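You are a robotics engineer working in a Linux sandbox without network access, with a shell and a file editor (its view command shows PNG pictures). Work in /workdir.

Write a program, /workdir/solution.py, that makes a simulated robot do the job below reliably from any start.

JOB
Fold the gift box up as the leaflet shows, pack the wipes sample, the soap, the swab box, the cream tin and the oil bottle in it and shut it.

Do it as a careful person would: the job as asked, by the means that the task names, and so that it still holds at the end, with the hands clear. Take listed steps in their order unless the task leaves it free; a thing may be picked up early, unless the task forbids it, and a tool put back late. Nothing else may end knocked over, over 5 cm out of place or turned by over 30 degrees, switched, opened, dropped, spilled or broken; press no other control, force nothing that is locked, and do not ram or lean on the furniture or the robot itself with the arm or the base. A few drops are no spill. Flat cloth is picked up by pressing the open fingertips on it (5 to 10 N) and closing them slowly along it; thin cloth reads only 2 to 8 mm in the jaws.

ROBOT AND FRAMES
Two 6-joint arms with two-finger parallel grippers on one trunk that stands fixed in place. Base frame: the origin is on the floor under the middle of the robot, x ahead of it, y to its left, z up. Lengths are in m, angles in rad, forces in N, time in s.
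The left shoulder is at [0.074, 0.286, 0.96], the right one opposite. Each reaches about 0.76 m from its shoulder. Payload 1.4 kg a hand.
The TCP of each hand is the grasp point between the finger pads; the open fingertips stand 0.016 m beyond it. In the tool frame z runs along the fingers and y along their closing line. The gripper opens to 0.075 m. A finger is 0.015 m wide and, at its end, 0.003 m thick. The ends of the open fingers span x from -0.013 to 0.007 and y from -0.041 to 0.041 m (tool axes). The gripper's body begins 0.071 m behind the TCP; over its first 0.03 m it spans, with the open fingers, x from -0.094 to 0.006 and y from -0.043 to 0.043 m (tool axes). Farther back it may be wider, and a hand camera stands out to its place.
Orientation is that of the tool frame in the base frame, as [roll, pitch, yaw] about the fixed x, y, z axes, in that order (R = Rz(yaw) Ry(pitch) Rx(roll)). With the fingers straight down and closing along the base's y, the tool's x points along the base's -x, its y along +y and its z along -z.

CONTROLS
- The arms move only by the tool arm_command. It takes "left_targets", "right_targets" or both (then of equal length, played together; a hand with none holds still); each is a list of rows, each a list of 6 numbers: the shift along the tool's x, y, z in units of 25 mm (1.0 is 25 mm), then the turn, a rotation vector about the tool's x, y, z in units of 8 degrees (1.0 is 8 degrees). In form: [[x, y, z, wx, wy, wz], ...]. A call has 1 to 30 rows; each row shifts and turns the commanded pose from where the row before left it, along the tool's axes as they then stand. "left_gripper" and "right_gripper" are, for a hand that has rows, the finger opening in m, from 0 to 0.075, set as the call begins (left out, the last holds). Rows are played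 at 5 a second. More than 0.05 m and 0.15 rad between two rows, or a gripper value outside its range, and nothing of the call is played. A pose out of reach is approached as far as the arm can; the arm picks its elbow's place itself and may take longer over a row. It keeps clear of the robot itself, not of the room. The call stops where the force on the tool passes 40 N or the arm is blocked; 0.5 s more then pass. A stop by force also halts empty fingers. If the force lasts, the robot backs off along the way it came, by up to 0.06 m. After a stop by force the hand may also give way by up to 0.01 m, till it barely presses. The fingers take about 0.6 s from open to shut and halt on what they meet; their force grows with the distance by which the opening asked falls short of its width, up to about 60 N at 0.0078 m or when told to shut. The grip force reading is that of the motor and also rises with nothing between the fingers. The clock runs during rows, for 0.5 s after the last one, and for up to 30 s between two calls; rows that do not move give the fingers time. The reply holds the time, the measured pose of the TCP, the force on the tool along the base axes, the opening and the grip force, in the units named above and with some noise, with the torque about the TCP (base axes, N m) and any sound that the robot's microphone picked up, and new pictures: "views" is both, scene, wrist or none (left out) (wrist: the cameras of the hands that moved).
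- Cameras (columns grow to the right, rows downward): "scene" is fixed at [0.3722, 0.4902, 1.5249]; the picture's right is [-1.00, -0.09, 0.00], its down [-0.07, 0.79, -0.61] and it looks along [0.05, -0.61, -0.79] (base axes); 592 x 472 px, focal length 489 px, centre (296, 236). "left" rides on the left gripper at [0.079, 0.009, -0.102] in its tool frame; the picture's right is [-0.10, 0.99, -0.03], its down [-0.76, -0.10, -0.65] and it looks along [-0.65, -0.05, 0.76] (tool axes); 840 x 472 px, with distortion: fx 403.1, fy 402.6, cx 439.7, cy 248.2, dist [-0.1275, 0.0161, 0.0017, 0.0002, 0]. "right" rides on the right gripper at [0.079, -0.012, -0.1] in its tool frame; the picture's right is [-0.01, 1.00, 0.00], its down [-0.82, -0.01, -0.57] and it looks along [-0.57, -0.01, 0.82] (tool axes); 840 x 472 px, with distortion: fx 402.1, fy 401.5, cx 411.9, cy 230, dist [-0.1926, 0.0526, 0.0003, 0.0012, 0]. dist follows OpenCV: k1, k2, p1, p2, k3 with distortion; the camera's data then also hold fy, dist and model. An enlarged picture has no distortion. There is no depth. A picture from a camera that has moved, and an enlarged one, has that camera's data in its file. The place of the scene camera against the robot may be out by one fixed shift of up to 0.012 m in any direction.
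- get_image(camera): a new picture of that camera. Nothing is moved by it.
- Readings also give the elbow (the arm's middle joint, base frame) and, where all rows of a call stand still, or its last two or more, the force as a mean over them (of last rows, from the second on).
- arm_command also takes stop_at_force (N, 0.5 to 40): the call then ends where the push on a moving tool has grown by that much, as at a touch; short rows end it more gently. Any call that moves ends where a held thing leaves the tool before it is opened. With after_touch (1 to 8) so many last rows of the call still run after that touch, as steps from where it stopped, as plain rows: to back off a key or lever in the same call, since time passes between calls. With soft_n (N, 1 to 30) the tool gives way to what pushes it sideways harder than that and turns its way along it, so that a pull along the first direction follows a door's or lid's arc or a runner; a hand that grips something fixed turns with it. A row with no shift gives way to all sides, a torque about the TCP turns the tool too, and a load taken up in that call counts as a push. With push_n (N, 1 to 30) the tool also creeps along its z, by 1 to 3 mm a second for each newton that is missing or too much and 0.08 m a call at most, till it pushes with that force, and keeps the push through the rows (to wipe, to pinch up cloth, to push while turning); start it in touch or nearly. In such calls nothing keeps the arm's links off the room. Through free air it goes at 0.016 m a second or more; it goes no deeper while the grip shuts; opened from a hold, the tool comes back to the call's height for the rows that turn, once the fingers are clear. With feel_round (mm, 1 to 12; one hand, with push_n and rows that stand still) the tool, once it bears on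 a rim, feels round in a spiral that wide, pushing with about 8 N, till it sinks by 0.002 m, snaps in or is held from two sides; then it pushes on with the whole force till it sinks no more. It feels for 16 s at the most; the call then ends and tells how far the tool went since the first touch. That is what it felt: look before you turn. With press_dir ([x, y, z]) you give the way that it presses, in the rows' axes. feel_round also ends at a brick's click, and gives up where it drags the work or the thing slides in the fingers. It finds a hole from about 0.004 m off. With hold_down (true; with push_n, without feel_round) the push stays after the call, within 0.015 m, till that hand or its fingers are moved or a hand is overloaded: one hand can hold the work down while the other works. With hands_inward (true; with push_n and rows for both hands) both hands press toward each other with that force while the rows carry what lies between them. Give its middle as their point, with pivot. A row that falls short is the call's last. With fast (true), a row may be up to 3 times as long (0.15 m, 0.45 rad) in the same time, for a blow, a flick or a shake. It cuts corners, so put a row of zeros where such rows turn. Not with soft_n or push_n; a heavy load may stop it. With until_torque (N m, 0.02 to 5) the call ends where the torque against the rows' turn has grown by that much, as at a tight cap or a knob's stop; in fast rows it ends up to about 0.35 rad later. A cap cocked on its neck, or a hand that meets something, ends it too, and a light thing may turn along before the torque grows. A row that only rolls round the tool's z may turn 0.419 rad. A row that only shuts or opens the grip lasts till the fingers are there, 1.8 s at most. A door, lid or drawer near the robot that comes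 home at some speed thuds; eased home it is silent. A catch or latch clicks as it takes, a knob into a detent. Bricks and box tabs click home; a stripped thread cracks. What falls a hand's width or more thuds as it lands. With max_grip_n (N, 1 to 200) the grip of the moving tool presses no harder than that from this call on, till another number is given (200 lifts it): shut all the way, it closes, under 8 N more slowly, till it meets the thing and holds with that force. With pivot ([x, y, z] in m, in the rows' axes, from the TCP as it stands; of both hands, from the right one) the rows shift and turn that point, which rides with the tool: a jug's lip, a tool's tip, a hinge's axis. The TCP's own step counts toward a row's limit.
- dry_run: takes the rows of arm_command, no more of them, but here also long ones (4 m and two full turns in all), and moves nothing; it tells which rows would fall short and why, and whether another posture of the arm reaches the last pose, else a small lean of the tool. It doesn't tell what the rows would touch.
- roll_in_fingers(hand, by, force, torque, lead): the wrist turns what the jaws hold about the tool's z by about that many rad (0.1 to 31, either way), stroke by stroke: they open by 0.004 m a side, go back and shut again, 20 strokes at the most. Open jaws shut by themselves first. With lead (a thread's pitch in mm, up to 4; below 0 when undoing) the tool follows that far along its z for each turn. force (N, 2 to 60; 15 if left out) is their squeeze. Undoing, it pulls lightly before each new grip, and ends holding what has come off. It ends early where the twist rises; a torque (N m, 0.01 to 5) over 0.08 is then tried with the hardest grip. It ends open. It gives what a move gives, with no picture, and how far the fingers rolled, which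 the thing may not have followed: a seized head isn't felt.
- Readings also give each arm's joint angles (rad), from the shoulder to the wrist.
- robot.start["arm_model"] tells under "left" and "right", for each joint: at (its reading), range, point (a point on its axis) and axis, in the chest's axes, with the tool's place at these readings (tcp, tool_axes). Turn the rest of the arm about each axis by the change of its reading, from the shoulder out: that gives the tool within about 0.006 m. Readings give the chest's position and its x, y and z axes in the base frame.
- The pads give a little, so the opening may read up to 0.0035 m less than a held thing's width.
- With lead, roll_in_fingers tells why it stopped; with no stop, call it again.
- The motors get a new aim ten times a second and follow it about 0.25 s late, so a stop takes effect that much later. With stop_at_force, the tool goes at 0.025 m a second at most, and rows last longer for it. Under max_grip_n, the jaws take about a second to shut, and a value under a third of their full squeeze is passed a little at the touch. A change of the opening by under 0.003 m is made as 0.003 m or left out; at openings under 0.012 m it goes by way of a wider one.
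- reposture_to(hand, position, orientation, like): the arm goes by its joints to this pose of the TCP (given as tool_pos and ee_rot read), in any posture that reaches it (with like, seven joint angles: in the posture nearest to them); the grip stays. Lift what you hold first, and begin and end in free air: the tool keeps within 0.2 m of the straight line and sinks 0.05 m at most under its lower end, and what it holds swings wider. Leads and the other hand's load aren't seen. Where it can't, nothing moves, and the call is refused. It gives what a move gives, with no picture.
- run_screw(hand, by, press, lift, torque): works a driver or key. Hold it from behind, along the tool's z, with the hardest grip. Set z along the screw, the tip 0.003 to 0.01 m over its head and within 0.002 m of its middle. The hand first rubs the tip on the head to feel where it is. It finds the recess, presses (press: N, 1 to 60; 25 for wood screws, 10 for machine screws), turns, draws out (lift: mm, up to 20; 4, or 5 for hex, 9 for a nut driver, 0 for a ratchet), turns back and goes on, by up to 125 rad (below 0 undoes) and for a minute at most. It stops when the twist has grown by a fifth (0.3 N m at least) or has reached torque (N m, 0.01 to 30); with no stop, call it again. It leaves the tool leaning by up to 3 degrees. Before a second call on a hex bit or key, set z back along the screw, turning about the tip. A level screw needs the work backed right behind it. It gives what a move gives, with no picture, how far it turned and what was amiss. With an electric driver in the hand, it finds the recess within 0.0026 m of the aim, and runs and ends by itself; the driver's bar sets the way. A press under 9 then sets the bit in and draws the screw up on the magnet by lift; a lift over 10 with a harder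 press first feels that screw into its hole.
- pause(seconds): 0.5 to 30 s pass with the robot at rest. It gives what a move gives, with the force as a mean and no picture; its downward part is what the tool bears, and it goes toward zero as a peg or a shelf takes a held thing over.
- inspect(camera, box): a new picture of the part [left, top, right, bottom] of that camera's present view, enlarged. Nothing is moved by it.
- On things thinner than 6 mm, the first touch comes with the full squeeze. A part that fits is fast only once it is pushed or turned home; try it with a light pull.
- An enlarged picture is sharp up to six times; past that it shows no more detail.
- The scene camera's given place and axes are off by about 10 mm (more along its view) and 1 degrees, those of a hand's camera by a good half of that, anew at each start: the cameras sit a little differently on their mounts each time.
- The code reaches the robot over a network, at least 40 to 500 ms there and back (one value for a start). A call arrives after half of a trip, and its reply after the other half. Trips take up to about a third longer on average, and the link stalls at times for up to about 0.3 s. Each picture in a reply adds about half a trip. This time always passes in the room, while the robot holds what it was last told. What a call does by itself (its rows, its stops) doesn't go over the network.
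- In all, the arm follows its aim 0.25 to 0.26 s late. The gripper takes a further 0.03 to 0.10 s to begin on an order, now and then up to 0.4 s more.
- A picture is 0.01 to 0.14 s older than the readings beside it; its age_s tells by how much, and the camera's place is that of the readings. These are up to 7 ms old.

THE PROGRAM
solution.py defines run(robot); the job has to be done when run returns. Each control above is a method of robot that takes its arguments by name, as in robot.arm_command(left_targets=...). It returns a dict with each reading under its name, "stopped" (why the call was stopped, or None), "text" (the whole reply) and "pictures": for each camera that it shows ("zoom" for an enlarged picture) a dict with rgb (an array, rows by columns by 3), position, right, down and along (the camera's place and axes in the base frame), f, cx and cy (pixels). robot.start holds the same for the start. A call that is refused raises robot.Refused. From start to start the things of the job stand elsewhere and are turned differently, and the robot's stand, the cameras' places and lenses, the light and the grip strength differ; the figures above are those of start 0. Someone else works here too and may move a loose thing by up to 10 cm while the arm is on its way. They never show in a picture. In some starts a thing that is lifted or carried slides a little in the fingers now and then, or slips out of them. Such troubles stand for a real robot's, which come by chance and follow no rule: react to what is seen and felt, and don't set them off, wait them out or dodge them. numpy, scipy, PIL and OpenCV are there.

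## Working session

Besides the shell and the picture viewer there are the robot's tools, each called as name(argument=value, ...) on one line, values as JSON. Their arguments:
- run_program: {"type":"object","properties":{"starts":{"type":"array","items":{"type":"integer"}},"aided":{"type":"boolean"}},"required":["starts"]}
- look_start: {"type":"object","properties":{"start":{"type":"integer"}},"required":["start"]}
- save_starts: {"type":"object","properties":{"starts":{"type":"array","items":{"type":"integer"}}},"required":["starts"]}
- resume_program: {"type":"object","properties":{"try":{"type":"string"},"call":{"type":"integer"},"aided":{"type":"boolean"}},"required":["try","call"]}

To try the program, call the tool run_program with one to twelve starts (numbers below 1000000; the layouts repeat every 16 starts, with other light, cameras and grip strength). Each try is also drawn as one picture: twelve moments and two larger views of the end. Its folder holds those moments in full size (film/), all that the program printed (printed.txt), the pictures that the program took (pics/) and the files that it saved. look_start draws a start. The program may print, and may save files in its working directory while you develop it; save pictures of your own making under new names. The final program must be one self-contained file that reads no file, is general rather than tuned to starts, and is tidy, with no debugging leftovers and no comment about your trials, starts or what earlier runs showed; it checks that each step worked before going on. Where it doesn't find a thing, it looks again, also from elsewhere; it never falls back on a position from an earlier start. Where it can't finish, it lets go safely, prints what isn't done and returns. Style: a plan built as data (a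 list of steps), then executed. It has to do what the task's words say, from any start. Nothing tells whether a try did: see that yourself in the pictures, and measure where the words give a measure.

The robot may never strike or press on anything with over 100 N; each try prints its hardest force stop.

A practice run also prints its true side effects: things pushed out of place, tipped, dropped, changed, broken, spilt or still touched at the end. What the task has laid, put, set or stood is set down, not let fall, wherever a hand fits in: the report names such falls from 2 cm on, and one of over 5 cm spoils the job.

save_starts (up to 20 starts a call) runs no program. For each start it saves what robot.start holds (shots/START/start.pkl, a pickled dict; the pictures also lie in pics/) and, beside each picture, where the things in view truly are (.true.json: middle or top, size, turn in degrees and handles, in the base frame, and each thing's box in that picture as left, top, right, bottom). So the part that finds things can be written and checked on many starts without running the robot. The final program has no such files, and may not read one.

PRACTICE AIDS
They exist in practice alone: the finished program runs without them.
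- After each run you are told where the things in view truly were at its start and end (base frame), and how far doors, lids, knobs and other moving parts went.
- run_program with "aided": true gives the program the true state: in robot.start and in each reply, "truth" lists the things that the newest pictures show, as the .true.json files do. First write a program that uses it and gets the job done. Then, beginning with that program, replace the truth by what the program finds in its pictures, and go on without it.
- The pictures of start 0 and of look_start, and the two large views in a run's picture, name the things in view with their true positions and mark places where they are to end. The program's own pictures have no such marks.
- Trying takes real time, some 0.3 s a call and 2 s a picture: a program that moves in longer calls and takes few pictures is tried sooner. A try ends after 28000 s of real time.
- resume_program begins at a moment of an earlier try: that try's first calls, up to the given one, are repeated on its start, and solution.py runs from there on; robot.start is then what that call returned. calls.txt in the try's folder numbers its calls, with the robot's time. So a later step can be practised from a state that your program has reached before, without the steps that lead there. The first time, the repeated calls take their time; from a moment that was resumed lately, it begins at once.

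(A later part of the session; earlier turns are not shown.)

```bash
cd /workdir && cat src/c_box.py src/f_ops.py
```

```text
# ---------------------------------------------------------------- the box
# The box's frame lies on the table under the middle of its floor, with x to the box's right and y
# toward the lid. A panel's outline is given as it lies in the flat blank.

HALF_BOARD = 1.5


@dataclass
class Panel:
    parent: str
    hinge: tuple
    heading: float
    outline: np.ndarray


def mirrored(half):
    return np.array(half + [(-x, y) for x, y in reversed(half)], float)


def make_panels():
    panels = {
        'floor': Panel(None, (0, 0), 0, mirrored([(121.5, -64), (121.5, 64)])),
        'front wall': Panel('floor', (0, -64), -90, mirrored([(123, -109.1), (123, -64)])),
        'wall top': Panel('front wall', (0, -109.1), -90, mirrored([(118.5, -115.9), (118.8, -109.1)])),
        'inner wall': Panel('wall top', (0, -115.9), -90, mirrored([(115.9, -157.6), (118.5, -115.9)])),
        'back wall': Panel('floor', (0, 64), 90, mirrored([(121.6, 64), (121.6, 109.2)])),
        'lid': Panel('back wall', (0, 109.2), 90, mirrored([(117.8, 109.2), (117.8, 227.2)])),
        'flap': Panel('lid', (0, 227.2), 90, mirrored([(112.4, 227.2), (100.7, 263.2)])),
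    }
    for side, sign in (('left', -1), ('right', 1)):
        for name, parent, (x, y), heading, outline in (
                ('side', 'floor', (121.5, 0), 90 - 90 * sign,
                 [(121.5, -60.7), (166.6, -60.7), (166.6, 60.7), (121.5, 60.7)]),
                ('front ear', side + ' side', (144.8, -60.7), -90,
                 [(124.9, -60.7), (124.9, -118.3), (154.7, -118.3), (164.7, -98.3), (164.7, -60.7)]),
                ('back ear', side + ' side', (144.8, 60.7), 90,
                 [(124.9, 60.7), (164.8, 60.7), (164.8, 92.4), (155.2, 112.3), (124.9, 112.3)]),
                ('wing', 'lid', (117, 181), 90 - 90 * sign,
                 [(117.8, 114.9), (124.9, 116.5), (132.1, 121.4), (142.7, 133.7), (154.1, 156), (154.1, 205.8),
                  (117.8, 220.2)])):
            panels[f'{side} {name}'] = Panel(parent, (sign * x, y), heading, (np.array(outline) * [sign, 1])[::sign])
    return panels


PANELS = make_panels()
FLAT = {name: 0. for name in PANELS if name != 'floor'}
BLANK = mirrored([
    (49.5, -157.6), (51.4, -160.4), (82.8, -160.4), (84.4, -157.6), (115.9, -157.6), (118.5, -118.3), (154.7, -118.3),
    (164.7, -98.3), (164.7, -60.7), (166.6, -60.7), (166.6, 60.7), (164.8, 60.7), (164.8, 92.4), (155.2, 112.3),
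    (118, 112.3), (117.8, 114.9), (124.9, 116.5), (132.1, 121.4), (142.7, 133.7), (154.1, 156), (154.1, 205.8),
    (117.8, 220.2), (117.8, 227.2), (112.4, 227.2), (100.7, 263.2)])
FLAT_CREASE = {name: at(*panel.hinge) @ rz(panel.heading) for name, panel in PANELS.items()}
FROM_CREASE = {name: inv(pose) for name, pose in FLAT_CREASE.items()}


def panel_frames(angles):
    """For each panel, the pose that takes its flat outline to the middle of the folded board."""
    frames = {'floor': at(z=HALF_BOARD)}
    for name in FLAT:
        frames[name] = frames[PANELS[name].parent] @ FLAT_CREASE[name] @ ry(-angles[name]) @ FROM_CREASE[name]
    return frames


def crease(name, angles=FLAT):
    """The frame on the middle of a panel's crease: x out along its parent, z to the inside.

    The panel folds by ry(-angle), and a hand leans outward by ry(lean).
    """
    return panel_frames(angles)[PANELS[name].parent] @ FLAT_CREASE[name]


def along_edges(outline, spacing, margin):
    """Points on an outline, and its outward normals there."""
    points, normals = [], []
    for start, end in zip(outline, np.roll(outline, -1, 0)):
        length = norm(end - start)
        if length > 2.5 * margin:
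            dx, dy = (end - start) / length
            for run in np.linspace(margin, length - margin, int(length / spacing) + 2):
                points.append([start[0] + dx * run, start[1] + dy * run, 0])
                normals.append([dy, -dx, 0])
    return np.array(points), np.array(normals)


def bounds(outline):
    """For each edge of a convex outline, the row that gives with (x, y, 1) how far a point lies outside it."""
    edges = np.roll(outline, -1, 0) - outline
    normals = np.c_[edges[:, 1], -edges[:, 0]] / norm(edges)[:, None]
    return np.c_[normals, -(outline * normals).sum(1)]


def spread_over(outline, spacing):
    grid = np.array(list(product(range(-170, 170, spacing), range(-160, 270, spacing), [0])))
    return np.r_[along_edges(outline, spacing, .1)[0], grid[((grid + [0, 0, 1]) @ bounds(outline).T < -4).all(1)]]


PANEL_BOUNDS = np.float32([np.resize(bounds(panel.outline), (7, 3)) for panel in PANELS.values()])
PANEL_POINTS = {name: spread_over(panel.outline, 14) for name, panel in PANELS.items()}


def box_points(angles, names=PANELS):
    frames = panel_frames(angles)
    return np.concatenate([carry(frames[name], PANEL_POINTS[name]) for name in names])


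def behind_panels(eye, points, frames):
    """Which of the points the panels, placed by their frames, hide from the eye."""
    local = carry(inv(np.array([frames[name] for name in PANELS])), np.r_[[eye], points]).astype(np.float32)
    eye, local = local[:, :1], local[:, 1:]
    panels, rays = np.nonzero(local[..., 2] * np.sign(eye[..., 2]) < -2)
    eye, local = eye[panels, 0], local[panels, rays]
    cross = local + (eye - local) * (local[:, 2:] / (local[:, 2:] - eye[:, 2:])) + np.float32([0, 0, 1])
    inside = (np.einsum('nij,nj->ni', PANEL_BOUNDS[panels], cross) < 0).all(1)
    return np.bincount(rays[inside], minlength=len(points)) > 0


def hangs_on(name, root):
    return name is not None and (name == root or hangs_on(PANELS[name].parent, root))
# ---------------------------------------------------------------- knacks
# A knack is a list of moves in the box's frame. `spin` (0 or 180) tells which way round the hand is.

@dataclass
class Key:
    """A pose of the hand and the load that it exerts; the force acts at `point`, else between the fingertips."""
    pose: np.ndarray
    force: tuple = (0, 0, 0)
    moment: tuple = (0, 0, 0)
    point: tuple = None

    def placed(self, frame):
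        lever = np.zeros(3) if self.point is None else self.point - self.pose[:3, 3]
        return Key(frame @ self.pose, frame[:3, :3] @ self.force, frame[:3, :3] @ (self.moment + np.cross(lever, self.force)))


@dataclass
class Move:
    hand: str
    frame: np.ndarray
    keys: list
    opening: float = None
    squeeze: float = 200
    stride: float = 20
    swing: float = 5.7
    wait: float = 0
    holds: tuple = None
    loosely: bool = False
    arrive: bool = False
    till_click: bool = False
    together: 'Move' = None

    def __post_init__(self):
        self.keys, self.frame = [key.placed(self.frame) for key in self.keys], at()


def down(force):
    return 0, 0, -force


def inward(moment):
    """The moment that folds a panel, in the frame of its crease."""
    return 0, -moment, 0


def ramp(value, full):
    return float(np.clip(value / full, 0, 1))


def arrive(hand, frame, pose, opening):
    return Move(hand, frame, [Key(pose)], opening, arrive=True)


def reach_in(hand, pose, opening, start=52):
    """Moves that bring the hand to a pose along its fingers, slowly at the end."""
    return [arrive(hand, pose, at(z=start), opening), Move(hand, pose, [Key(at(z=z)) for z in (38, 28, 20, 13, 7, 3, 0)])]


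def along_crease(name, x, y):
    """Where along a panel's crease this point of the flat blank lies."""
    return carry(FROM_CREASE[name], [[x, y, 0]])[0, 1]


def breadth(name, angles=FLAT):
    """How far a panel reaches from its crease, with all that is in line with it."""
    names = [name]
    for other in FLAT:
        if PANELS[other].parent in names and angles[other] < 25:
            names.append(other)
    return max(carry(FROM_CREASE[name], PANEL_POINTS[other])[:, 0].max() for other in names)


def resistance(bend):
    """The share of its greatest moment with which a crease resists."""
    return np.interp(bend, [0, 15, 45, 90], [0, 1, .85, .6])


def nip_ear(angles, ear, hand, spin):
    """Bends a flat ear up: one fingertip stands behind its crease, the other finger rolls its edge up."""
    behind, press, top = 11, 21, 34
    span = behind + breadth(ear)
    frame = crease(ear, angles) @ at(y=along_crease(ear, np.sign(PANELS[ear].hinge[0]) * (148 if 'back' in ear else 142), 0))
    stand = (-behind, 0, HALF_BOARD)

    def key(lean, opening, rise=0, force=0, moment=0):
        pose = at(z=rise) @ at(*stand) @ ry(lean) @ at(opening / 2 + 1) @ rz(spin)
        return Key(pose, (-.27 * force, 0, -force), inward(moment), stand)

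    landing = ((13, 0), (6, 0), (2.5, 0), (0, 2), (0, 6), (0, 11), (0, 16), (0, press))
    return [
        arrive(hand, frame, key(3, span + 5, 35).pose, span + 5),
        Move(hand, frame, [key(3.6, span + 5, *step) for step in landing]),
        Move(hand, frame, [key(3.6, span - 2, 0, press)] * 6, opening=0, squeeze=16),
        Move(hand, frame, [key(-lean, span - 2, 0, press, 120 * ramp(lean, 15)) for lean in (8, 16, 24, top)], swing=1.2, holds=(45, 72)),
        Move(hand, frame, [key(-top, span - 2, *step) for step in (*landing[::-1], (45, 0))], opening=75)]


def lever_side(angles, ear, hand, spin, top):
    """Starts a side wall's fold, holding its raised ear by the edges."""
    side = PANELS[ear].parent
    frame = crease(side) @ at(y=along_crease(side, 0, np.sign(PANELS[ear].hinge[1]) * (35 + breadth(ear))))

    def key(angle, load=0, out=0):
        return Key(at(z=5 * load) @ ry(-angle) @ at(23.3, 0, 2.5 + out) @ rz(spin), down(.5 * load), inward(220 * load))

    rest = .4 * top
    return [
        *reach_in(hand, frame @ key(0, 0, -1.5).pose, 56),
        Move(hand, frame, [key(0)] * 5, opening=0, squeeze=22, holds=(33, 44)),
        Move(hand, frame, [key(angle, ramp(angle + 4, 20)) for angle in np.linspace(0, top, 13)], swing=3, wait=4),
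        Move(hand, frame, [key(top + (rest - top) * ease, 1 - ease) for ease in np.linspace(.2, 1, 5)]),
        Move(hand, frame, [key(rest)] * 3 + [key(rest, 0, 50)], opening=54)]


def clamp_over(angles, name, hand, spin, lean, tilt, goal, moment, press, wait, depth=10, squeeze=55):
    """Straddles a half-raised panel, shuts the fingers on its faces and leans it inward."""
    frame = crease(name, angles)
    raised = atan2(frame[2, 0], frame[2, 2])
    frame, start = frame @ ry(raised), angles[name] + raised
    lean = min(lean, 90 - start)
    outer = breadth(name) * cos(lean + start) + 9
    depth = max(depth, ((outer + 3) * sin(lean) + 1.5 - frame[2, 3]) / cos(lean) + abs(tilt) / 9)
    grip = breadth(name) * (1 - sin(lean + start)) + depth
    inner = depth * cos(lean + start) / sin(lean + start) - 11
    astride = ry(lean) @ at((outer + inner) / 2, 0, depth) @ rz(spin) @ rx(-tilt)

    def key(angle, share=1, out=0):
        load = share * resistance(angle - start)
        return Key(ry(-angle) @ at(grip + out) @ ry(90) @ rz(spin) @ rx(-tilt), down(press * load), inward(moment * load), (0, 0, 0))

    return [
        *reach_in(hand, frame @ astride, outer - inner, breadth(name) + 15),
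        Move(hand, frame, [key(90 - lean)] * 4, opening=0, squeeze=squeeze, stride=4, holds=(.8, 9)),
        Move(hand, frame, [key(angle) for angle in np.linspace(90 - lean, goal, 12)], wait=wait, loosely=True),
        Move(hand, frame, [key(goal - 30 * ease, 1 - ease) for ease in (.25, .5, .75, 1)], loosely=True),
        Move(hand, frame, [key(goal - 30, 0)] * 2 + [key(goal - 30, 0, 60)], opening=25)]


def sweep_over(angles, name, hand, spin, tilt, goal, wait):
    """Creases a half-raised panel of the lid: one fingertip stands on the lid, the other lays the panel over."""
    frame, stand = crease(name), np.array([-50, 0, HALF_BOARD])

    def step(angle, loads, wait=0, lead=0):
        x, _, z = carry(ry(-angle), [[27, 0, -HALF_BOARD]])[0] - stand
        opening = np.hypot(x, z) - 1
        pose = at(*stand) @ ry(-atan2(z, x)) @ at(opening / 2 + 1, 0, abs(tilt) / 9) @ rz(spin) @ rx(-tilt)
        return Move(hand, frame, [Key(at(z=rise) @ pose, (-lead, 0, -force)) for rise, force in loads], opening, stride=10, wait=wait)

    above = step(30, [(crease(name, angles)[2, 3] + 55, 0)])
    return [
        arrive(hand, at(), above.keys[0].pose, above.opening),
        step(30, [(7, 0), (2, 0), (0, 3), (0, 18)]),
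        *(step(angle, [(0, 18)], lead=4) for angle in (55, 70, 84, 97, 110, 123, 138)),
        step(goal, [(0, 18)] * 2, wait, 2),
        step(125, [(0, 8)] * 2),
        step(80, [(0, 3), (0, 0), (above.keys[0].pose[2, 3], 0)])]


def leaning(heading, lean, spin):
    """The hand's turn when it leans toward this heading."""
    return rz(heading) @ ry(lean) @ rz(spin)


def hold_down(hand, spot, stance, press=16):
    """Presses on a spot of the box with shut fingers; the last move ends this."""
    frame = at(*spot)
    keys = [Key(at(z=rise) @ stance, down(force)) for rise, force in
            ((17, 0), (7, 0), (2, 0), (0, 3), (0, 8), (0, (8 + press) / 2), (0, press))]
    above = stance @ at(z=75)
    return [arrive(hand, frame, above, 0), Move(hand, frame, keys), Move(hand, frame, [keys[4], keys[2], Key(above)])]


def ear_grip(angles, ear, spin, angle, spare):
    """The pose, in the frame of its crease, of a hand that holds an ear from above, `spare` farther out than need be."""
    upright = rx(-90 * np.sign(crease(ear, angles)[2, 1])) @ rz(90 + spin)
    reach, depth = (24, 7) if upright[0, 1] < 0 else (35, 4)
    return ry(-angle) @ at(reach + spare) @ upright @ at(z=spare / 2 - depth)


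def twist_ear(angles, ear, hand, spin, goal=158, wait=16, press=3):
    """Takes the ear of a standing side by its faces, from above, and turns it inward."""
    frame, start = crease(ear, angles), angles[ear]

    def key(angle, load=0, rise=0):
        pose = ear_grip(angles, ear, spin, angle, 10) @ at(z=rise)
        return Key(pose, -frame[2, :3] * press * load, inward(130 * load), (0, 0, 0))

    back = max(start, .62 * goal) if goal > start else goal + 15
    return [
        *reach_in(hand, frame @ key(start).pose, 26),
        Move(hand, frame, [key(start)] * 3, opening=0, squeeze=40, holds=(.8, 6)),
        Move(hand, frame, [key(angle, ramp(angle - start, 20)) for angle in np.linspace(start, goal, 20)], swing=8.3, wait=wait),
        Move(hand, frame, [key(goal + (back - goal) * ease, 1 - ease) for ease in np.linspace(.125, 1, 8)], swing=8.3),
        Move(hand, frame, [key(back)] * 2 + [key(back, 0, 55)], opening=22)]


def tip_box(angles, ear, hand, spin, top, wait=4):
    """Starts the fold of the front or back wall: holding an ear, it tips the box over that wall's crease."""
    hinge = crease('front wall' if 'front' in ear else 'back wall')
    grip = inv(hinge) @ crease(ear, angles) @ ear_grip(angles, ear, spin, angles[ear], 0)
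    square = {**angles, PANELS[ear].parent: 85}
    held = inv(hinge) @ crease(ear, square) @ ear_grip(square, ear, spin, 85, 0)

    def key(angle, load):
        return Key(ry(angle) @ blend(grip, held, ramp(angle, 30)), down(9 * load), inward(-330 * load), (0, held[1, 3], 0))

    return [
        *reach_in(hand, hinge @ grip, 26),
        Move(hand, hinge, [Key(grip)] * 3, opening=0, holds=(.8, 6)),
        Move(hand, hinge, [key(angle, ramp(angle + 4, 20)) for angle in np.linspace(0, top, 13)], swing=4, wait=wait),
        Move(hand, hinge, [key(top * (1 - ease), max(0, 1 - 2 * ease)) for ease in np.linspace(.1, 1, 10)], swing=4),
        Move(hand, hinge, [Key(grip)] * 2 + [Key(grip @ at(z=55))], opening=22)]


SHUT_FINGERS = np.array([(side * np.interp(z, FINGER_HEIGHTS, FINGER_THICKNESS), 6 - share * finger_width(z), z)
                         for z in range(0, 70, 2) for side in (-1, 1) for share in np.linspace(0, 1, 7)])


def push_on(angles, name, reach, stance, moment):
    """The key at which the shut fingers fold a panel by its outer face, their tips that far from its crease."""
    face = crease(name, angles) @ ry(-angles[name])
    cloud = SHUT_FINGERS @ (face[:3, :3].T @ stance[:3, :3]).T + [reach, 0, 0]
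    cloud = cloud[(cloud[:, 0] > 0) & (cloud[:, 0] < breadth(name, angles))]
    touch = cloud[cloud[:, 2].argmax()]
    tip, point = carry(face, [[reach, 0, -HALF_BOARD - touch[2]], [*touch[:2], -HALF_BOARD]])
    pose = at(*tip) @ stance @ at(z=max(0, 5 - tip[2]) / stance[2, 2])
    return Key(pose, face[:3, 2] * moment / max(touch[0], .8 * reach), point=point)


def push_up(angles, name, hand, spin, veer, goal, reach, moment, wait):
    """Gets shut fingers under a wall and pushes it up, while the floor is held down."""
    heading = PANELS[name].heading + veer

    def key(angle, share):
        return push_on({**angles, name: angle}, name, reach, leaning(heading, 45, spin), moment * share * resistance(angle - angles[name]))

    keys = [key(angle, 1) for angle in np.linspace(np.clip(angles[name] - 8, 8, 60), goal, 20)]
    entry = at(*rz(heading)[:3, 0] * 55) @ keys[0].pose
    back = [key(goal * (1 - .6 * ease), max(0, 1 - 1.3 * ease)) for ease in (.2, .4, .6, .8, 1)]
    return [
        arrive(hand, at(), at(z=60) @ entry, 0),
        Move(hand, at(), [Key(at(z=6) @ entry), *keys], wait=wait),
        Move(hand, at(), back + [Key(at(*crease(name)[:2, 0] * out, rise) @ back[-1].pose) for out, rise in ((15, 0), (50, 40))])]


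def shut_lid(angles, hand, spin, tilt):
    """One finger pushes the lid over; the other gets behind the back wall and backs the box while the flap is tucked."""
    def key(wall, lid, moment=0, lean=45, backing=0, rise=0):
        face = crease('lid', {**FLAT, 'back wall': wall}) @ ry(-lid)
        tip = carry(face, [[66, 0, -HALF_BOARD - rise]])[0]
        return Key(at(*tip) @ leaning(90, lean, 0) @ at(38.5) @ rz(spin) @ rx(-tilt), face[:3, 2] * moment / 66 - [0, backing, 0], point=tip)

    start, backing = angles['back wall'], flap_moment(angles, FLAP_TUCKED) / 27
    entry = key(start - 14, angles['lid'])
    move = partial(Move, hand, at(), stride=8)
    return [
        arrive(hand, at(), at(0, 70, 50) @ entry.pose, 75),
        move([entry] + [key(start + (90 - start) * share, angles['lid'] + 6 * share, 110 * share) for share in (0, .33, .67, 1)]
             + [key(90, lid, moment, backing=.7) for lid, moment in ((20, 300), (35, 270), (50, 240)) if lid > angles['lid'] + 10]
             + [key(90, 61, 200, 38)], wait=3),
        move([key(90, 61, 180, 38, backing)]),
        move([key(90, 71, 220, 33, backing), key(90, 81, 260, 27, backing)], stride=5),
        move([key(90, 83, 300, 26)]),
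        move([key(90, 90, 400, 18), key(90, 90, 900, 15)], wait=20),
        move([key(90, 90, 200, 15), key(90, 90, 0, 12, rise=10), key(90, 90, 0, 12, rise=80)], stride=20)]


FLAP_TUCKED = 114


def flap_moment(angles, angle):
    return float(np.clip(4 * (angle - angles['flap']), 0, 200))


def tuck_flap(angles, hand, spin, veer):
    """Steadies the front wall while the lid comes over, then bends the flap and leads it down inside that wall."""
    def key(lid, flap):
        return push_on({**FLAT, 'back wall': 90, 'lid': lid, 'flap': flap}, 'flap', 25, leaning(veer - 90, 25, spin), flap_moment(angles, flap))

    keys = [key(61, flap) for flap in np.linspace(min(angles['flap'], 90) - 20, FLAP_TUCKED, 6)]
    inside = key(80, FLAP_TUCKED)
    return [
        *hold_down(hand, (0, -60, 48), leaning(veer - 90, 40, spin), 13),
        Move(hand, at(), [Key(keys[0].pose @ at(z=30)), keys[0]]),
        Move(hand, at(), keys[1:], stride=8),
        Move(hand, at(), [key(71, FLAP_TUCKED), inside], stride=5),
        Move(hand, at(), [Key(at(0, -14, 2) @ inside.pose), Key(at(0, -60, 70) @ inside.pose)])]


def seat_tabs(hand, spin, tilt):
    """Presses on the inner edge of the front wall's top, and harder if the tabs have not clicked home."""
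    def key(rise, force=0, along=0):
        return Key(at(-7.5, along, 48 + rise) @ rx(-tilt) @ rz(spin), (-.12 * force, 0, -force))

    move = partial(Move, hand, crease('front wall'), stride=10)
    return [
        arrive(hand, crease('front wall'), key(25).pose, 0),
        move([key(10), key(4), key(0), key(0, 3), key(0, 26)], wait=6),
        *(move([key(0, 3, last), key(12, 0, last), key(12, 0, along), key(4, 0, along), key(0, 3, along), key(0, 31, along)],
               wait=4, till_click=True) for last, along in ((0, 20), (20, -20))),
        move([key(0, 3), key(20), key(50)], stride=16)]


def tuck_front(angles, hand, spin, tilt, last_spin):
    """Rolls the front wall up and over the ears, pinches the inner wall to it and strokes the tabs into their slots."""
    def key(inside, height, opening=10, lean=0, push=0, press=0):
        tip = (-inside, 0, height)
        return Key(at(*tip) @ ry(lean) @ at(opening / 2) @ rz(spin) @ rx(-tilt), (-push, 0, -press), point=tip)

    move = partial(Move, hand, crease('front wall'), stride=8, loosely=True)
    raising = [key(22 - out, 64, 46, 46, 3 * ramp(35 - out, 35), 2 * ramp(35 - out, 35)) for out in (55, 45, 35, 25, 15, 7, 0)]
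    over_the_ears = [
        move(raising + [key(28, 58, 46, 36, 2, 4), key(30, 49, 46, 30, 1, 12)]),
        move([key(26, 58, 46, 36, 0, 2), key(8, 72, 46, 44), key(25, 67, 46, 44, 3, 2)], stride=12),
        move([key(32, 59, 46, 36, 2, 4), key(35, 50, 46, 26, 1, 7)], swing=4)]
    if angles['inner wall'] > 25:
        raising = [key(31 - out, 64 - out / 4, 46, 46, 5 * ramp(35 - out, 30)) for out in (55, 45, 35, 25, 15, 7, 0)]
        over_the_ears = [move(raising + [key(36, 57, 46, 36, 5, 2), key(40, 48, 46, 26, 5, 6)], swing=4)]
    low, high = key(8, 4), key(8, 24)
    return [
        arrive(hand, crease('front wall'), key(-70, 90, 46, 46).pose, 46),
        move([key(-55, 58, 46, 46)], stride=20),
        *over_the_ears,
        move([key(34, 42, 46, 20, 0, 11), key(31, 35, 46, 16, 0, 13), key(27, 28, 46, 13, 0, 15)], stride=4),
        move([key(24, 22, 29, 12, 0, 11)] * 4, 26, 50),
        move([key(18, 17, 19, 7, 0, 8)] * 4, 14, 50, holds=(7, 29)),
        move([key(26, 12, 28, 4, 0, 7)] * 2 + [key(26, 4, 28, 2, 0, 6)] * 3, 28),
        move([key(16, 4, 18, 1, 0, 2)] * 2 + [low] * 4, 0, wait=1.5, holds=(6, 12)),
        move([low] * 2 + [high] * 2, 13),
        move([high] * 5, 0, 20),
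        move([key(8, 24, press=12), key(8, 14, press=25)], wait=2),
        move([key(8, 14, press=12), key(8, 14)], stride=20),
        move([key(8, 14)] * 2 + [key(8, 62)], 18, stride=20),
        *seat_tabs(hand, last_spin, tilt * cos(spin))]


def slide_box(angles, wall, hand, spin, tilt, way):
    """Takes a standing wall from above and slides the box through the poses of the way."""
    grip = crease(wall) @ at(-3.4 * (wall == 'front wall'), 0, 26) @ rz(spin) @ rx(-tilt)
    astride = at(*crease(wall)[:2, 0] * 38 * cos(angles[wall])) @ grip
    return [
        *reach_in(hand, astride, 30),
        Move(hand, grip, [Key(at())] * 3, opening=0, squeeze=25, stride=5, holds=(.8, 14)),
        Move(hand, at(), [Key(pose @ grip) for pose in [*way, way[-1]]], stride=16, swing=4),
        Move(hand, way[-1] @ astride, [Key(at())] * 2 + [Key(at(z=55))], opening=30)]


def drag_blank(hand, y, spin, way):
    """Presses the open fingertips on the flat blank and drags it through the poses of the way."""
    stand = at(0, y, 2 * HALF_BOARD) @ rz(spin)
    pull = 3 * way[-1][:3, 3] / max(norm(way[-1][:3, 3]), 1) + down(6)
    return [
        *reach_in(hand, stand, 75),
        Move(hand, at(), [Key(stand, down(3)), Key(stand, down(6))] + [Key(pose @ stand, pull) for pose in [*way, way[-1]]], stride=12),
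        Move(hand, way[-1] @ stand, [Key(at(), down(3)), Key(at()), Key(at(z=55))])]


def take(gift, hand, spin, tilt):
    grasp, width = at(z=5 + abs(tilt) / 9) @ rz(90 + spin) @ rx(-tilt), gift.size[1]
    return [
        *reach_in(hand, grasp, width + 22),
        Move(hand, at(), [Key(grasp)] * 5, opening=0, squeeze=8, holds=(width - 8, width + 5)),
        Move(hand, at(), [Key(at(z=65) @ grasp)], holds=(width - 8, width + 5))]


def put(gift, hand, spin, tilt, frame=at()):
    grasp, width = at(z=5 + abs(tilt) / 9) @ rz(90 + spin) @ rx(-tilt), gift.size[1]
    return [
        Move(hand, frame, [Key(at(z=65) @ grasp)], holds=(width - 8, width + 5), arrive=True),
        Move(hand, frame, [Key(at(z=z) @ grasp) for z in (30, 18, 9, 4, 1)] + [Key(grasp, down(1.5))], holds=(width - 8, width + 5)),
        Move(hand, frame, [Key(grasp)] * 3 + [Key(at(z=70) @ grasp)], opening=width + 6)]
```

```bash
cd /workdir && cat src/g_job.py src/gg_watch.py src/i_steps.py
```

```text
# ---------------------------------------------------------------- the worker

PARKED = {'left': np.array([60., 5, 5, 80, 0, 0]), 'right': np.array([-60., 5, 5, 80, 0, 0])}
LADEN_HAND = np.r_[hand_points(75), [[0, -38, 0], [0, 0, 0], [0, 38, 0]]]


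class Worker:
    """Knows where things are, and moves the arms among them."""

    def __init__(self, robot):
        self.driver = Driver(robot)
        self.arms = {hand: Arm(hand) for hand in HANDS}
        self.chance = np.random.default_rng(0)
        self.table = 740.
        self.place = None
        self.angles = dict(FLAT)
        self.expected = {}
        self.gifts = {}
        self.fixed = empty_map()
        self.support = empty_map()

    @property
    def box(self):
        return self.on_table(self.place)

    def on_table(self, places):
        return at(places[..., 0], places[..., 1], self.table) @ rz(places[..., 2])

    def gift_points(self, name):
        return carry(self.on_table(self.gifts[name]), GIFTS[name].points)

    def in_box(self, name):
        return name in self.gifts and (np.abs(carry(inv(self.box), self.gift_points(name))[:, :2]) < [118, 66]).all()

    def loose_gifts(self):
        return [name for name in self.gifts if not self.in_box(name)]

    def move_box(self, place):
        """Notes a new place for the box and what is in it."""
        for name in list(filter(self.in_box, self.gifts)):
            self.gifts[name] = place_of(self.on_table(place) @ inv(self.box) @ self.on_table(self.gifts[name]))
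        self.place = place

    def gift_heights(self, names):
        heights = empty_map()
        for name in names:
            stamp(heights, self.gift_points(name)[:len(GIFTS[name].outline)], GIFTS[name].size[2])
        return heights

    def relief(self, but=None):
        heights = np.maximum(self.fixed, self.gift_heights(self.gifts.keys() - {but}))
        if self.place is not None:
            points = carry(self.box, np.r_[box_points(self.angles), box_points({**self.angles, **self.expected})])
            raised = empty_map()
            np.maximum.at(raised, cells_of(points), points[:, 2] - self.table - 2 * HALF_BOARD)
            heights = np.maximum(heights, cv2.morphologyEx(raised, cv2.MORPH_CLOSE, np.ones((5, 5))))
        return Relief(self.table, heights)

    def room_for(self, hand, joints, other_joints, relief):
        """The least gap between the arm and the room, the trunk or the other arm."""
        arm, balls = self.arms[hand], arm_balls(hand, joints)
        hull = carry(arm.mount() @ hand_pose(hand, joints + arm.errors[:6]), LADEN_HAND)
        return np.min([relief.gap(hull).min(-1) - 8, hull[..., 2].min(-1) - self.table,
                       relief.gap(balls[..., OF_FOREARM, :]).min(-1) - 45, trunk_room(balls) - 5,
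                       arms_apart(balls, arm_balls(OTHER[hand], other_joints)) - 15], 0)

    def route(self, hand, goal):
        """Joint angles along a free way to the goal."""
        start, other, relief = self.driver.joints(hand), self.driver.joints(OTHER[hand]), self.relief()
        ends, shares = np.array([start, goal]), np.linspace(0, 1, 13)[1:, None]
        end_room, end_tips = self.room_for(hand, ends, other, relief), hand_pose(hand, ends)[:, :3, 3]
        via, found = ends.mean(0), []
        for count, spread in ((1, 0), (60, 12), (200, 30), (100, 8)):
            vias = via + self.chance.normal(0, spread, (count, 1, 6))
            vias = vias[(joint_room(vias[:, 0]) > 2) | (count == 1)]
            ways = np.concatenate([start + (vias - start) * shares, vias + (goal - vias) * shares], 1)
            from_ends = norm(hand_pose(hand, ways)[..., None, :3, 3] - end_tips)
            wanted = np.minimum((end_room - 3 + from_ends / 4).min(-1), 30)
            lack = np.maximum(wanted - self.room_for(hand, ways, other, relief), 0).sum(1)
            found += zip(20 * lack + norm(np.diff(ways, axis=1)).sum(1), lack, vias[:, 0], ways)
            _, least, via, way = min(found, key=lambda entry: entry[0])
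            if least == 0:
                break
        return way

    def rows_along(self, hand, way):
        """Rows that follow the joint angles in strides as long as allowed."""
        way = np.r_[[self.driver.joints(hand)], way]
        fine = np.array([np.interp(np.linspace(0, 1, 241), np.linspace(0, 1, len(way)), joint) for joint in way.T]).T
        poses = hand_pose(hand, fine)
        steps = to_vector(inv(poses[:-1]) @ poses[1:])
        effort = np.r_[0, np.maximum(norm(steps[:, :3]) / 36, norm(steps[:, 3:]) / 7).cumsum()]
        marks = np.linspace(0, effort[-1], int(effort[-1]) + 2)[1:-1]
        return self.driver.rows_through(hand, [*poses[np.searchsorted(effort, marks)], poses[-1]], 46, 8.5)

    def travel(self, hand, goal, opening=75, settle=0):
        rows = self.rows_along(hand, self.route(hand, goal))
        self.driver.play({hand: rows + rows[-1:] * settle}, **grip_of(hand, opening))
        self.driver.anchor(hand)

    def park(self, *hands):
        for hand in hands or HANDS:
            if np.abs(self.driver.joints(hand) - PARKED[hand]).max() > 1:
                self.travel(hand, PARKED[hand])

    def rows_of(self, move, frame):
        keys = [key.placed(frame) for key in move.keys]
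        poses = [self.arms[move.hand].command(key.pose, key.force, key.moment) for key in keys]
        return self.driver.rows_through(move.hand, poses, move.stride, move.swing)

    def do(self, move, frame):
        if move.till_click and self.driver.clicks > 1:
            return
        if move.arrive:
            self.travel(move.hand, self.arms[move.hand].joints(frame @ move.keys[0].pose), move.opening)
        else:
            paths = {part.hand: self.rows_of(part, frame) for part in (move, move.together) if part}
            self.driver.play(paths, move.loosely, **grip_of(move.hand, move.opening, move.squeeze))
        if move.wait:
            self.driver.wait(move.wait)
        if move.holds and not move.holds[0] < self.driver.opening(move.hand) < move.holds[1]:
            raise Mishap('the fingers do not hold what they should')

    def make_way(self, moves, frame):
        """Takes the other arm out of the way of the hand that moves first."""
        hand = moves[0].hand
        poses = frame @ np.array([key.pose for move in moves if move.hand == hand for key in move.keys])
        other = arm_balls(OTHER[hand], self.driver.joints(OTHER[hand]))
        if arms_apart(arm_balls(hand, self.arms[hand].joints(poses)), other).min() < 60 or (
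                other[0, 2] < self.table + 190 and all(move.hand == hand for move in moves)):
            self.park(OTHER[hand])

    def perform(self, moves, frame):
        self.make_way(moves, frame)
        for move in moves:
            self.do(move, frame)

    def let_go(self):
        """Takes the load off each hand that is low, opens it a little and draws it out along its fingers."""
        for hand in HANDS:
            pose = self.driver.read(hand)
            if pose[2, 3] < self.table + 120:
                with suppress(Mishap):
                    self.driver.play({hand: self.driver.rows_through(hand, [pose], 10)})
                joints = np.clip(joints_for(hand, at(z=[0, 0, 10, 30]) @ pose @ at(z=[0, 0, 35, 60])), *(JOINT_RANGE * .99))
                with suppress(Mishap):
                    self.driver.play({hand: self.driver.rows_through(hand, hand_pose(hand, joints), 15)},
                                     **grip_of(hand, self.driver.opening(hand) + 16))
# ---------------------------------------------------------------- looking

class Watcher(Worker):
    """Finds out where things are."""

    def __init__(self, robot):
        super().__init__(robot)
        self.lenses = {hand: View(robot.start['pictures'][hand], hand, self.driver.read(hand)) for hand in HANDS}
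        self.views, self.sightings = [], []

    def picture(self, hand):
        reply = self.driver.robot.get_image(camera=hand)
        read = read_pose(reply, hand) if hand + '_tool_pos' in reply else self.driver.read(hand)
        other_arm = arm_balls(OTHER[hand], self.driver.joints(OTHER[hand]))
        return self.corrected(View(reply['pictures'][hand], hand, read, self.driver.opening(hand), other_arm))

    def corrected(self, view):
        view.pose = self.arms[view.hand].true_camera(view.read, view.given)
        return view

    def lookouts(self, hand, middle, heights, count):
        """Poses round a spot that the hand is free to take, and the joint angles for them."""
        low, high = [-400, -400, heights[0], -180, 0, -180], [400, 400, heights[1], 180, 50, 180]
        x, y, z, way, lean, roll = self.chance.uniform(low, high, (count, 6)).T
        poses = at(middle[0] + x, middle[1] + y, self.table + z) @ rz(way) @ ry(lean) @ rz(roll)
        joints = self.arms[hand].joints(poses)
        free = joint_room(joints) > 4
        room = partial(self.room_for, hand, other_joints=self.driver.joints(OTHER[hand]), relief=self.relief())
        free[free] = in_batches(room, joints[free]) > 30
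        return poses[free], joints[free]

    def take_watch(self, hand, points, eyes=()):
        """Moves a hand to where its camera sees the points well, from another side than the eyes; gives the camera's place."""
        middle, lens = points.mean(0), self.lenses[hand]
        poses, joints = self.lookouts(hand, middle, (130, 330), 16000)
        if not len(poses):
            raise Mishap('there is no place to look from')
        cameras = (poses @ inv(lens.read) @ lens.given)[:, :3, 3]
        rays = (cameras - middle) / norm(cameras - middle)[:, None]
        merit = (2 * in_sight(lens, poses, points).mean(1) - norm(cameras - middle) / 600 + np.minimum(rays[:, 2], .88)
                 - np.abs(joints - self.driver.joints(hand)).max(1) / 700)
        for eye in eyes:
            merit -= rays @ (eye - middle) / norm(eye - middle)
        if len(eyes) % 2:
            merit -= 2 * shadowed(eyes[-1], points, arm_balls(hand, joints)).mean(1)
        other_arm = arm_balls(OTHER[hand], self.driver.joints(OTHER[hand]))
        best = max(np.argsort(-merit)[:60], key=lambda i: merit[i] - 2 * np.mean(
            behind_trunk(cameras[i], points) | shadowed(cameras[i], points, other_arm) & len(eyes) % 2))
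        self.travel(hand, joints[best], settle=2)
        return cameras[best]

    def look_round(self, hand, middle):
        """A view of the table round this spot."""
        self.take_watch(hand, np.c_[grid_round(np.array(middle), 150, 60).reshape(-1, 2), np.full(36, self.table)])
        return self.picture(hand)

    def spot_blank(self):
        """Finds the blank roughly, by the scene camera or else by looking round with the hands."""
        self.fixed = np.where(MAP_XY[..., 0] < 480, 150, TALLEST).astype(np.float32)
        self.park()
        finds = [find_blank(View(self.driver.robot.get_image(camera='scene')['pictures']['scene']), self.table)]
        for hand, y in (('left', 250), ('left', 100), ('left', 400), ('right', 0)):
            if max(share for _, share in finds) < .6:
                finds.append(find_blank(self.look_round(hand, (370, y)), self.table))
        self.place, share = max(finds, key=lambda find: find[1])
        if share < .3:
            raise Mishap('the flat box is not to be seen')

    def blank_cells(self):
        return stamp(empty_map(), carry(self.box, np.pad(BLANK, ((0, 0), (0, 1)))), 1)

    def sight_blank(self, hand, count, heights, share):
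        """Takes pictures of the blank from postures that differ as much as they can."""
        self.park(OTHER[hand])
        poses, joints = self.lookouts(hand, carry(self.box, [[0, 50, 0]])[0], heights, 50000)
        shown = in_sight(self.lenses[hand], poses, carry(self.box, along_edges(BLANK, 30, 4)[0])).mean(1)
        merit = np.minimum(shown, share) - norm(poses[:, :2, 3] - self.place[:2]) / 3000
        joints = joints[np.argsort(-merit)[:max(20, len(poses) // 9)]]
        taken = [joints_for(hand, view.read) for view, _, _ in self.sightings if view.hand == hand]
        chosen = []
        for _ in range(min(count, len(joints))):
            apart = norm((joints[:, None] - np.array(taken + chosen or [joints.mean(0)])) * [1, 1, 1, 1.5, 2, .7]).min(1)
            chosen.append(joints[apart.argmax() if taken or chosen else apart.argmin()])
        while chosen:
            self.travel(hand, chosen.pop(np.abs(np.array(chosen) - self.driver.joints(hand)).max(1).argmin()), settle=2)
            self.note_blank(self.picture(hand))

    def note_blank(self, view):
        self.views.append(view)
        found = camera_on_blank(view, inv(self.box) @ view.pose)
        if found:
            self.sightings.append((view, *found))
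            self.place, self.table = calibrate(self.arms, self.sightings, self.place, self.table)

    def tinted(self, view):
        """The view with its tints, freed of the camera's cast by the colour of the table."""
        points = np.c_[MAP_XY[self.support > 15], np.full((self.support > 15).sum(), self.table)][::7]
        image = tints(view)
        bare = sample(image, view.project(points))[~self.hidden(view, points)]
        return view, image - np.nan_to_num(np.nanmedian(np.r_[bare, [TABLE_TINT]], 0)) + TABLE_TINT

    def map_table(self):
        self.support, _ = map_room(list(map(self.corrected, self.views)), self.table, self.blank_cells(), [])
        images = list(map(self.tinted, self.views))
        self.gifts, self.fixed = {}, empty_map()
        for name in sorted(GIFTS, key=lambda name: GIFTS[name].tint is None):
            others = [] if GIFTS[name].tint else list(self.gifts.values())
            self.seek(name, images, *((np.mean(others, 0), 330) if others else (self.place, 700)))
        self.support, self.fixed = map_room(self.views, self.table, self.blank_cells(), list(map(self.gift_points, self.gifts)))

    def survey(self):
        """Finds the blank, the gifts and all else on the table, and gauges the arms and cameras by the blank."""
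        self.spot_blank()
        self.fixed[self.blank_cells() > 0] = 0
        self.views, self.sightings = [], []
        for hand, outward in zip(HANDS, (1, -1)):
            self.sight_blank(hand, 5, (120, 300), .65)
            for x, y in ((330, 260), (480, 330), (370, 420)):
                self.views.append(self.look_round(hand, (x, carry(self.box, [[0, 50, 0]])[0, 1] + outward * y)))
        self.map_table()
        for hand in reversed(HANDS):
            self.sight_blank(hand, 5, (45, 130), .45)
        self.map_table()

    def hidden(self, view, points):
        eye, *local = carry(inv(self.box), np.r_[[view.pose[:3, 3]], points])
        return behind_robot(view, points) | behind_panels(eye, np.reshape(local, (-1, 3)), panel_frames(self.angles))

    def seek(self, name, images, middle, reach):
        """Notes the place of a gift if the images show it near this spot, and tells whether they do."""
        taken = np.maximum(self.fixed, self.gift_heights(self.gifts.keys() - {name})) > 0
        spot = partial(spot_gift, GIFTS[name], images, self.table, hidden=self.hidden, taken=shrunk(taken, 5) | (self.support < -30))
        rough, _ = spot(grid_round(middle, reach, CELL), range(0, 360, 20))
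        place, match = spot(grid_round(rough, 66, 1.5), range(-180, 180, 3))
        if match > .45:
            self.gifts[name] = place
        return match > .45

    def confirm(self, name, hand):
        """Checks by the camera of the hand above a gift that it lies there."""
        if not self.seek(name, [self.tinted(self.picture(hand))], self.gifts[name], 130):
            del self.gifts[name]
            raise Mishap(f'the {name} is not where it should be')

    def search(self, name):
        """Looks for a lost gift all over the table, beginning at the box."""
        spots = sorted(product((300, 480), range(-350, 500, 200)), key=lambda spot: norm(spot - self.place[:2]))
        for middle in [self.place[:2]] * 2 + spots:
            hand = 'left' if middle[1] > 0 else 'right'
            self.park(OTHER[hand])
            if self.seek(name, [self.tinted(self.look_round(hand, middle))], np.array(middle), 250):
                return
        raise Mishap(f'the {name} is not to be found')

    def look(self):
        """Finds anew where the box lies, how it is folded and where the gifts near it are."""
        angles = {**self.angles, **self.expected}
        points = np.r_[self.chance.choice(box_points(angles), 35), self.chance.choice(box_points(angles, self.expected or PANELS), 25)]
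        views, eyes = [], []
        for _ in range(3):
            for hand in sorted(HANDS, key=lambda hand: self.driver.read(hand)[2, 3]):
                eyes.append(self.take_watch(hand, carry(self.box, points), eyes))
            views += [self.picture(hand) for hand in HANDS]
            if self.track(views):
                break
        images = list(map(self.tinted, views))
        for name in self.loose_gifts():
            former = self.gifts[name]
            if self.seek(name, images, former, 150) and norm((self.gifts[name] - former)[:2]) < 15:
                self.gifts[name] = former
# ---------------------------------------------------------------- the plan

@dataclass
class Fold:
    """A step that folds. It `leaves` panels at about these angles, and has worked once they have those it `needs`."""
    part: str
    what: str
    ways: callable
    leaves: dict
    needs: dict

    def done(self, job):
        return all(max(map(job.angles.get, np.atleast_1d(names))) >= angle for names, angle in self.needs.items())

    def do(self, job):
        job.work_on_box(job.prepare(self.ways), self.leaves)


@dataclass
class Pack:
    part: str
    what: str = 'pack it'

    def done(self, job):
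        return job.in_box(self.part)

    def do(self, job):
        job.pack(self.part)


TILTS, WIDE_TILTS, VEERS = (-15, 0, 15), (-30, -15, 0, 15, 30), (-30, 0, 30)


def ways(knack, *choices, **terms):
    """Gives, for the panels' angles, the ways to do a knack with each mix of the choices."""
    return lambda angles: Ways(variants(partial(knack, angles), *choices), **terms)


def floor_holds(y, heading, lean):
    stances = variants(leaning, (heading - 40, heading, heading + 40), [lean], ALL_SPINS)
    return variants(hold_down, HANDS, [(0, y, 2 * HALF_BOARD)], stances)


def side_steps(side):
    wall, ears = side + ' side', (side + ' front ear', side + ' back ear')

    def levers(angles):
        return ways(lever_side, [max(ears, key=angles.get)], HANDS, SPINS, [64], moved=wall)(angles)

    return [
        Fold(wall, 'bend an ear up', ways(nip_ear, ears, HANDS, SPINS, moved=wall, rests=ears), dict.fromkeys(ears, 10), {ears: 9}),
        Fold(wall, 'lever it up by that ear', levers, {wall: 30}, {wall: 18}),
        Fold(wall, 'stand it up', ways(partial(clamp_over, goal=112, moment=220, press=3, wait=8),
                                       [wall], HANDS, SPINS, (15, 35), WIDE_TILTS, moved=wall), {wall: 62}, {wall: 52})]


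def crease_step(wall):
    return Fold(wall + "'s crease", 'press it home', ways(partial(clamp_over, goal=133, moment=220, press=3, wait=22),
                                                          [wall], HANDS, SPINS, (0, 15, 35), WIDE_TILTS, moved=wall), {wall: 80}, {wall: 73})


def ear_step(ear):
    return Fold(ear, 'turn it in', ways(twist_ear, [ear], HANDS, SPINS, moved=ear), {ear: 93}, {ear: 82})


def front_steps():
    wall, top, inner, ears = 'front wall', 'wall top', 'inner wall', ('left front ear', 'right front ear')
    holds = floor_holds(24, 90, 38)
    locked = dict.fromkeys((wall, top, inner, 'left side', 'right side', *ears), 89)
    return [
        Fold(wall, 'start its fold', ways(tip_box, ears, HANDS, SPINS, [48], rests=(wall, top, inner)), {wall: 24}, {wall: 14}),
        Fold(wall, 'push it up', ways(partial(push_up, goal=86, reach=78, moment=250, wait=8),
                                      [wall], HANDS, ALL_SPINS, VEERS, holds=holds, moved=wall), {wall: 44}, {wall: 34}),
        Fold(wall, 'bend its top over', ways(partial(clamp_over, goal=132, moment=370, press=13, wait=5, depth=-3, squeeze=36),
                                             [top], HANDS, SPINS, [30], TILTS, moved=wall), {wall: 38, top: 55}, {top: 40}),
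        Fold(wall, 'tuck the inner wall in', ways(tuck_front, HANDS, SPINS, TILTS, (90, 270), holds=holds, moved=wall),
             locked, {wall: 82, top: 70, inner: 75})]


def wing_steps(wing):
    return [
        Fold(wing, 'start its fold', ways(partial(clamp_over, goal=108, moment=220, press=1, wait=3),
                                          [wing], HANDS, SPINS, [40], WIDE_TILTS, moved='back wall'), {wing: 58}, {wing: 40}),
        Fold(wing, 'crease it', ways(partial(sweep_over, goal=165, wait=18),
                                     [wing], HANDS, SPINS, TILTS, moved='back wall', rests=('lid',)), {wing: 98}, {wing: 88})]


def closings(angles):
    stances = (0, 0), (0, 30), (180, 0), (180, -30), (90, -30), (90, 0), (90, 30)
    holds = [tuck_flap(angles, hand, *stance) for hand in HANDS for stance in stances]
    return ways(shut_lid, HANDS, SPINS, TILTS, holds=holds, moved='back wall', turns='whhwhhbbb')(angles)


def make_plan(far, near):
    """The steps in the leaflet's order. Those for one part follow each other, and each makes the earlier ones needless."""
    back, back_ears = 'back wall', ('left back ear', 'right back ear')
    return [
        *side_steps(far), *side_steps(near),
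        *(crease_step(side + ' side') for side in (near, far)),
        *(ear_step(f'{side} {end} ear') for side in (far, near) for end in ('back', 'front')),
        *front_steps(),
        Fold(back, 'start its fold', ways(tip_box, back_ears, HANDS, SPINS, [45], rests=('lid',)), {back: 18}, {back: 12}),
        Fold('flap', 'fold it in', ways(partial(clamp_over, goal=128, moment=340, press=3.5, wait=5),
                                        ['flap'], HANDS, SPINS, [35], TILTS, moved=back), {'flap': 63}, {'flap': 52}),
        *wing_steps(near + ' wing'), *wing_steps(far + ' wing'),
        Fold(back, 'push it up', ways(partial(push_up, goal=98, reach=135, moment=330, wait=15),
                                      [back], HANDS, ALL_SPINS, VEERS, holds=floor_holds(-10, -90, 30), moved=back), {back: 47}, {back: 36}),
        *map(Pack, GIFTS),
        Fold('lid', 'shut it with the wings and the flap inside', closings, {back: 88, 'lid': 93, 'flap': 86}, {back: 82, 'lid': 84})]


def pending(job, steps):
    """The step of one part that is next, or None once the last has worked."""
    return next(iter(steps[max((i + 1 for i, step in enumerate(steps) if step.done(job)), default=0):]), None)


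def execute(job, plan):
    """Works through the plan, looking after each step whether it has worked; gives the parts that are left undone."""
    parts = [(part, list(steps)) for part, steps in groupby(plan, lambda step: step.part)]
    for i, (part, steps) in enumerate(parts):
        for _ in range(4 + 2 * len(steps)):
            step = pending(job, steps)
            if step:
                print(f'{part}: {step.what}')
                job.attempt(step)
        if pending(job, steps):
            return [part for part, _ in parts[i:]]
    return []
```

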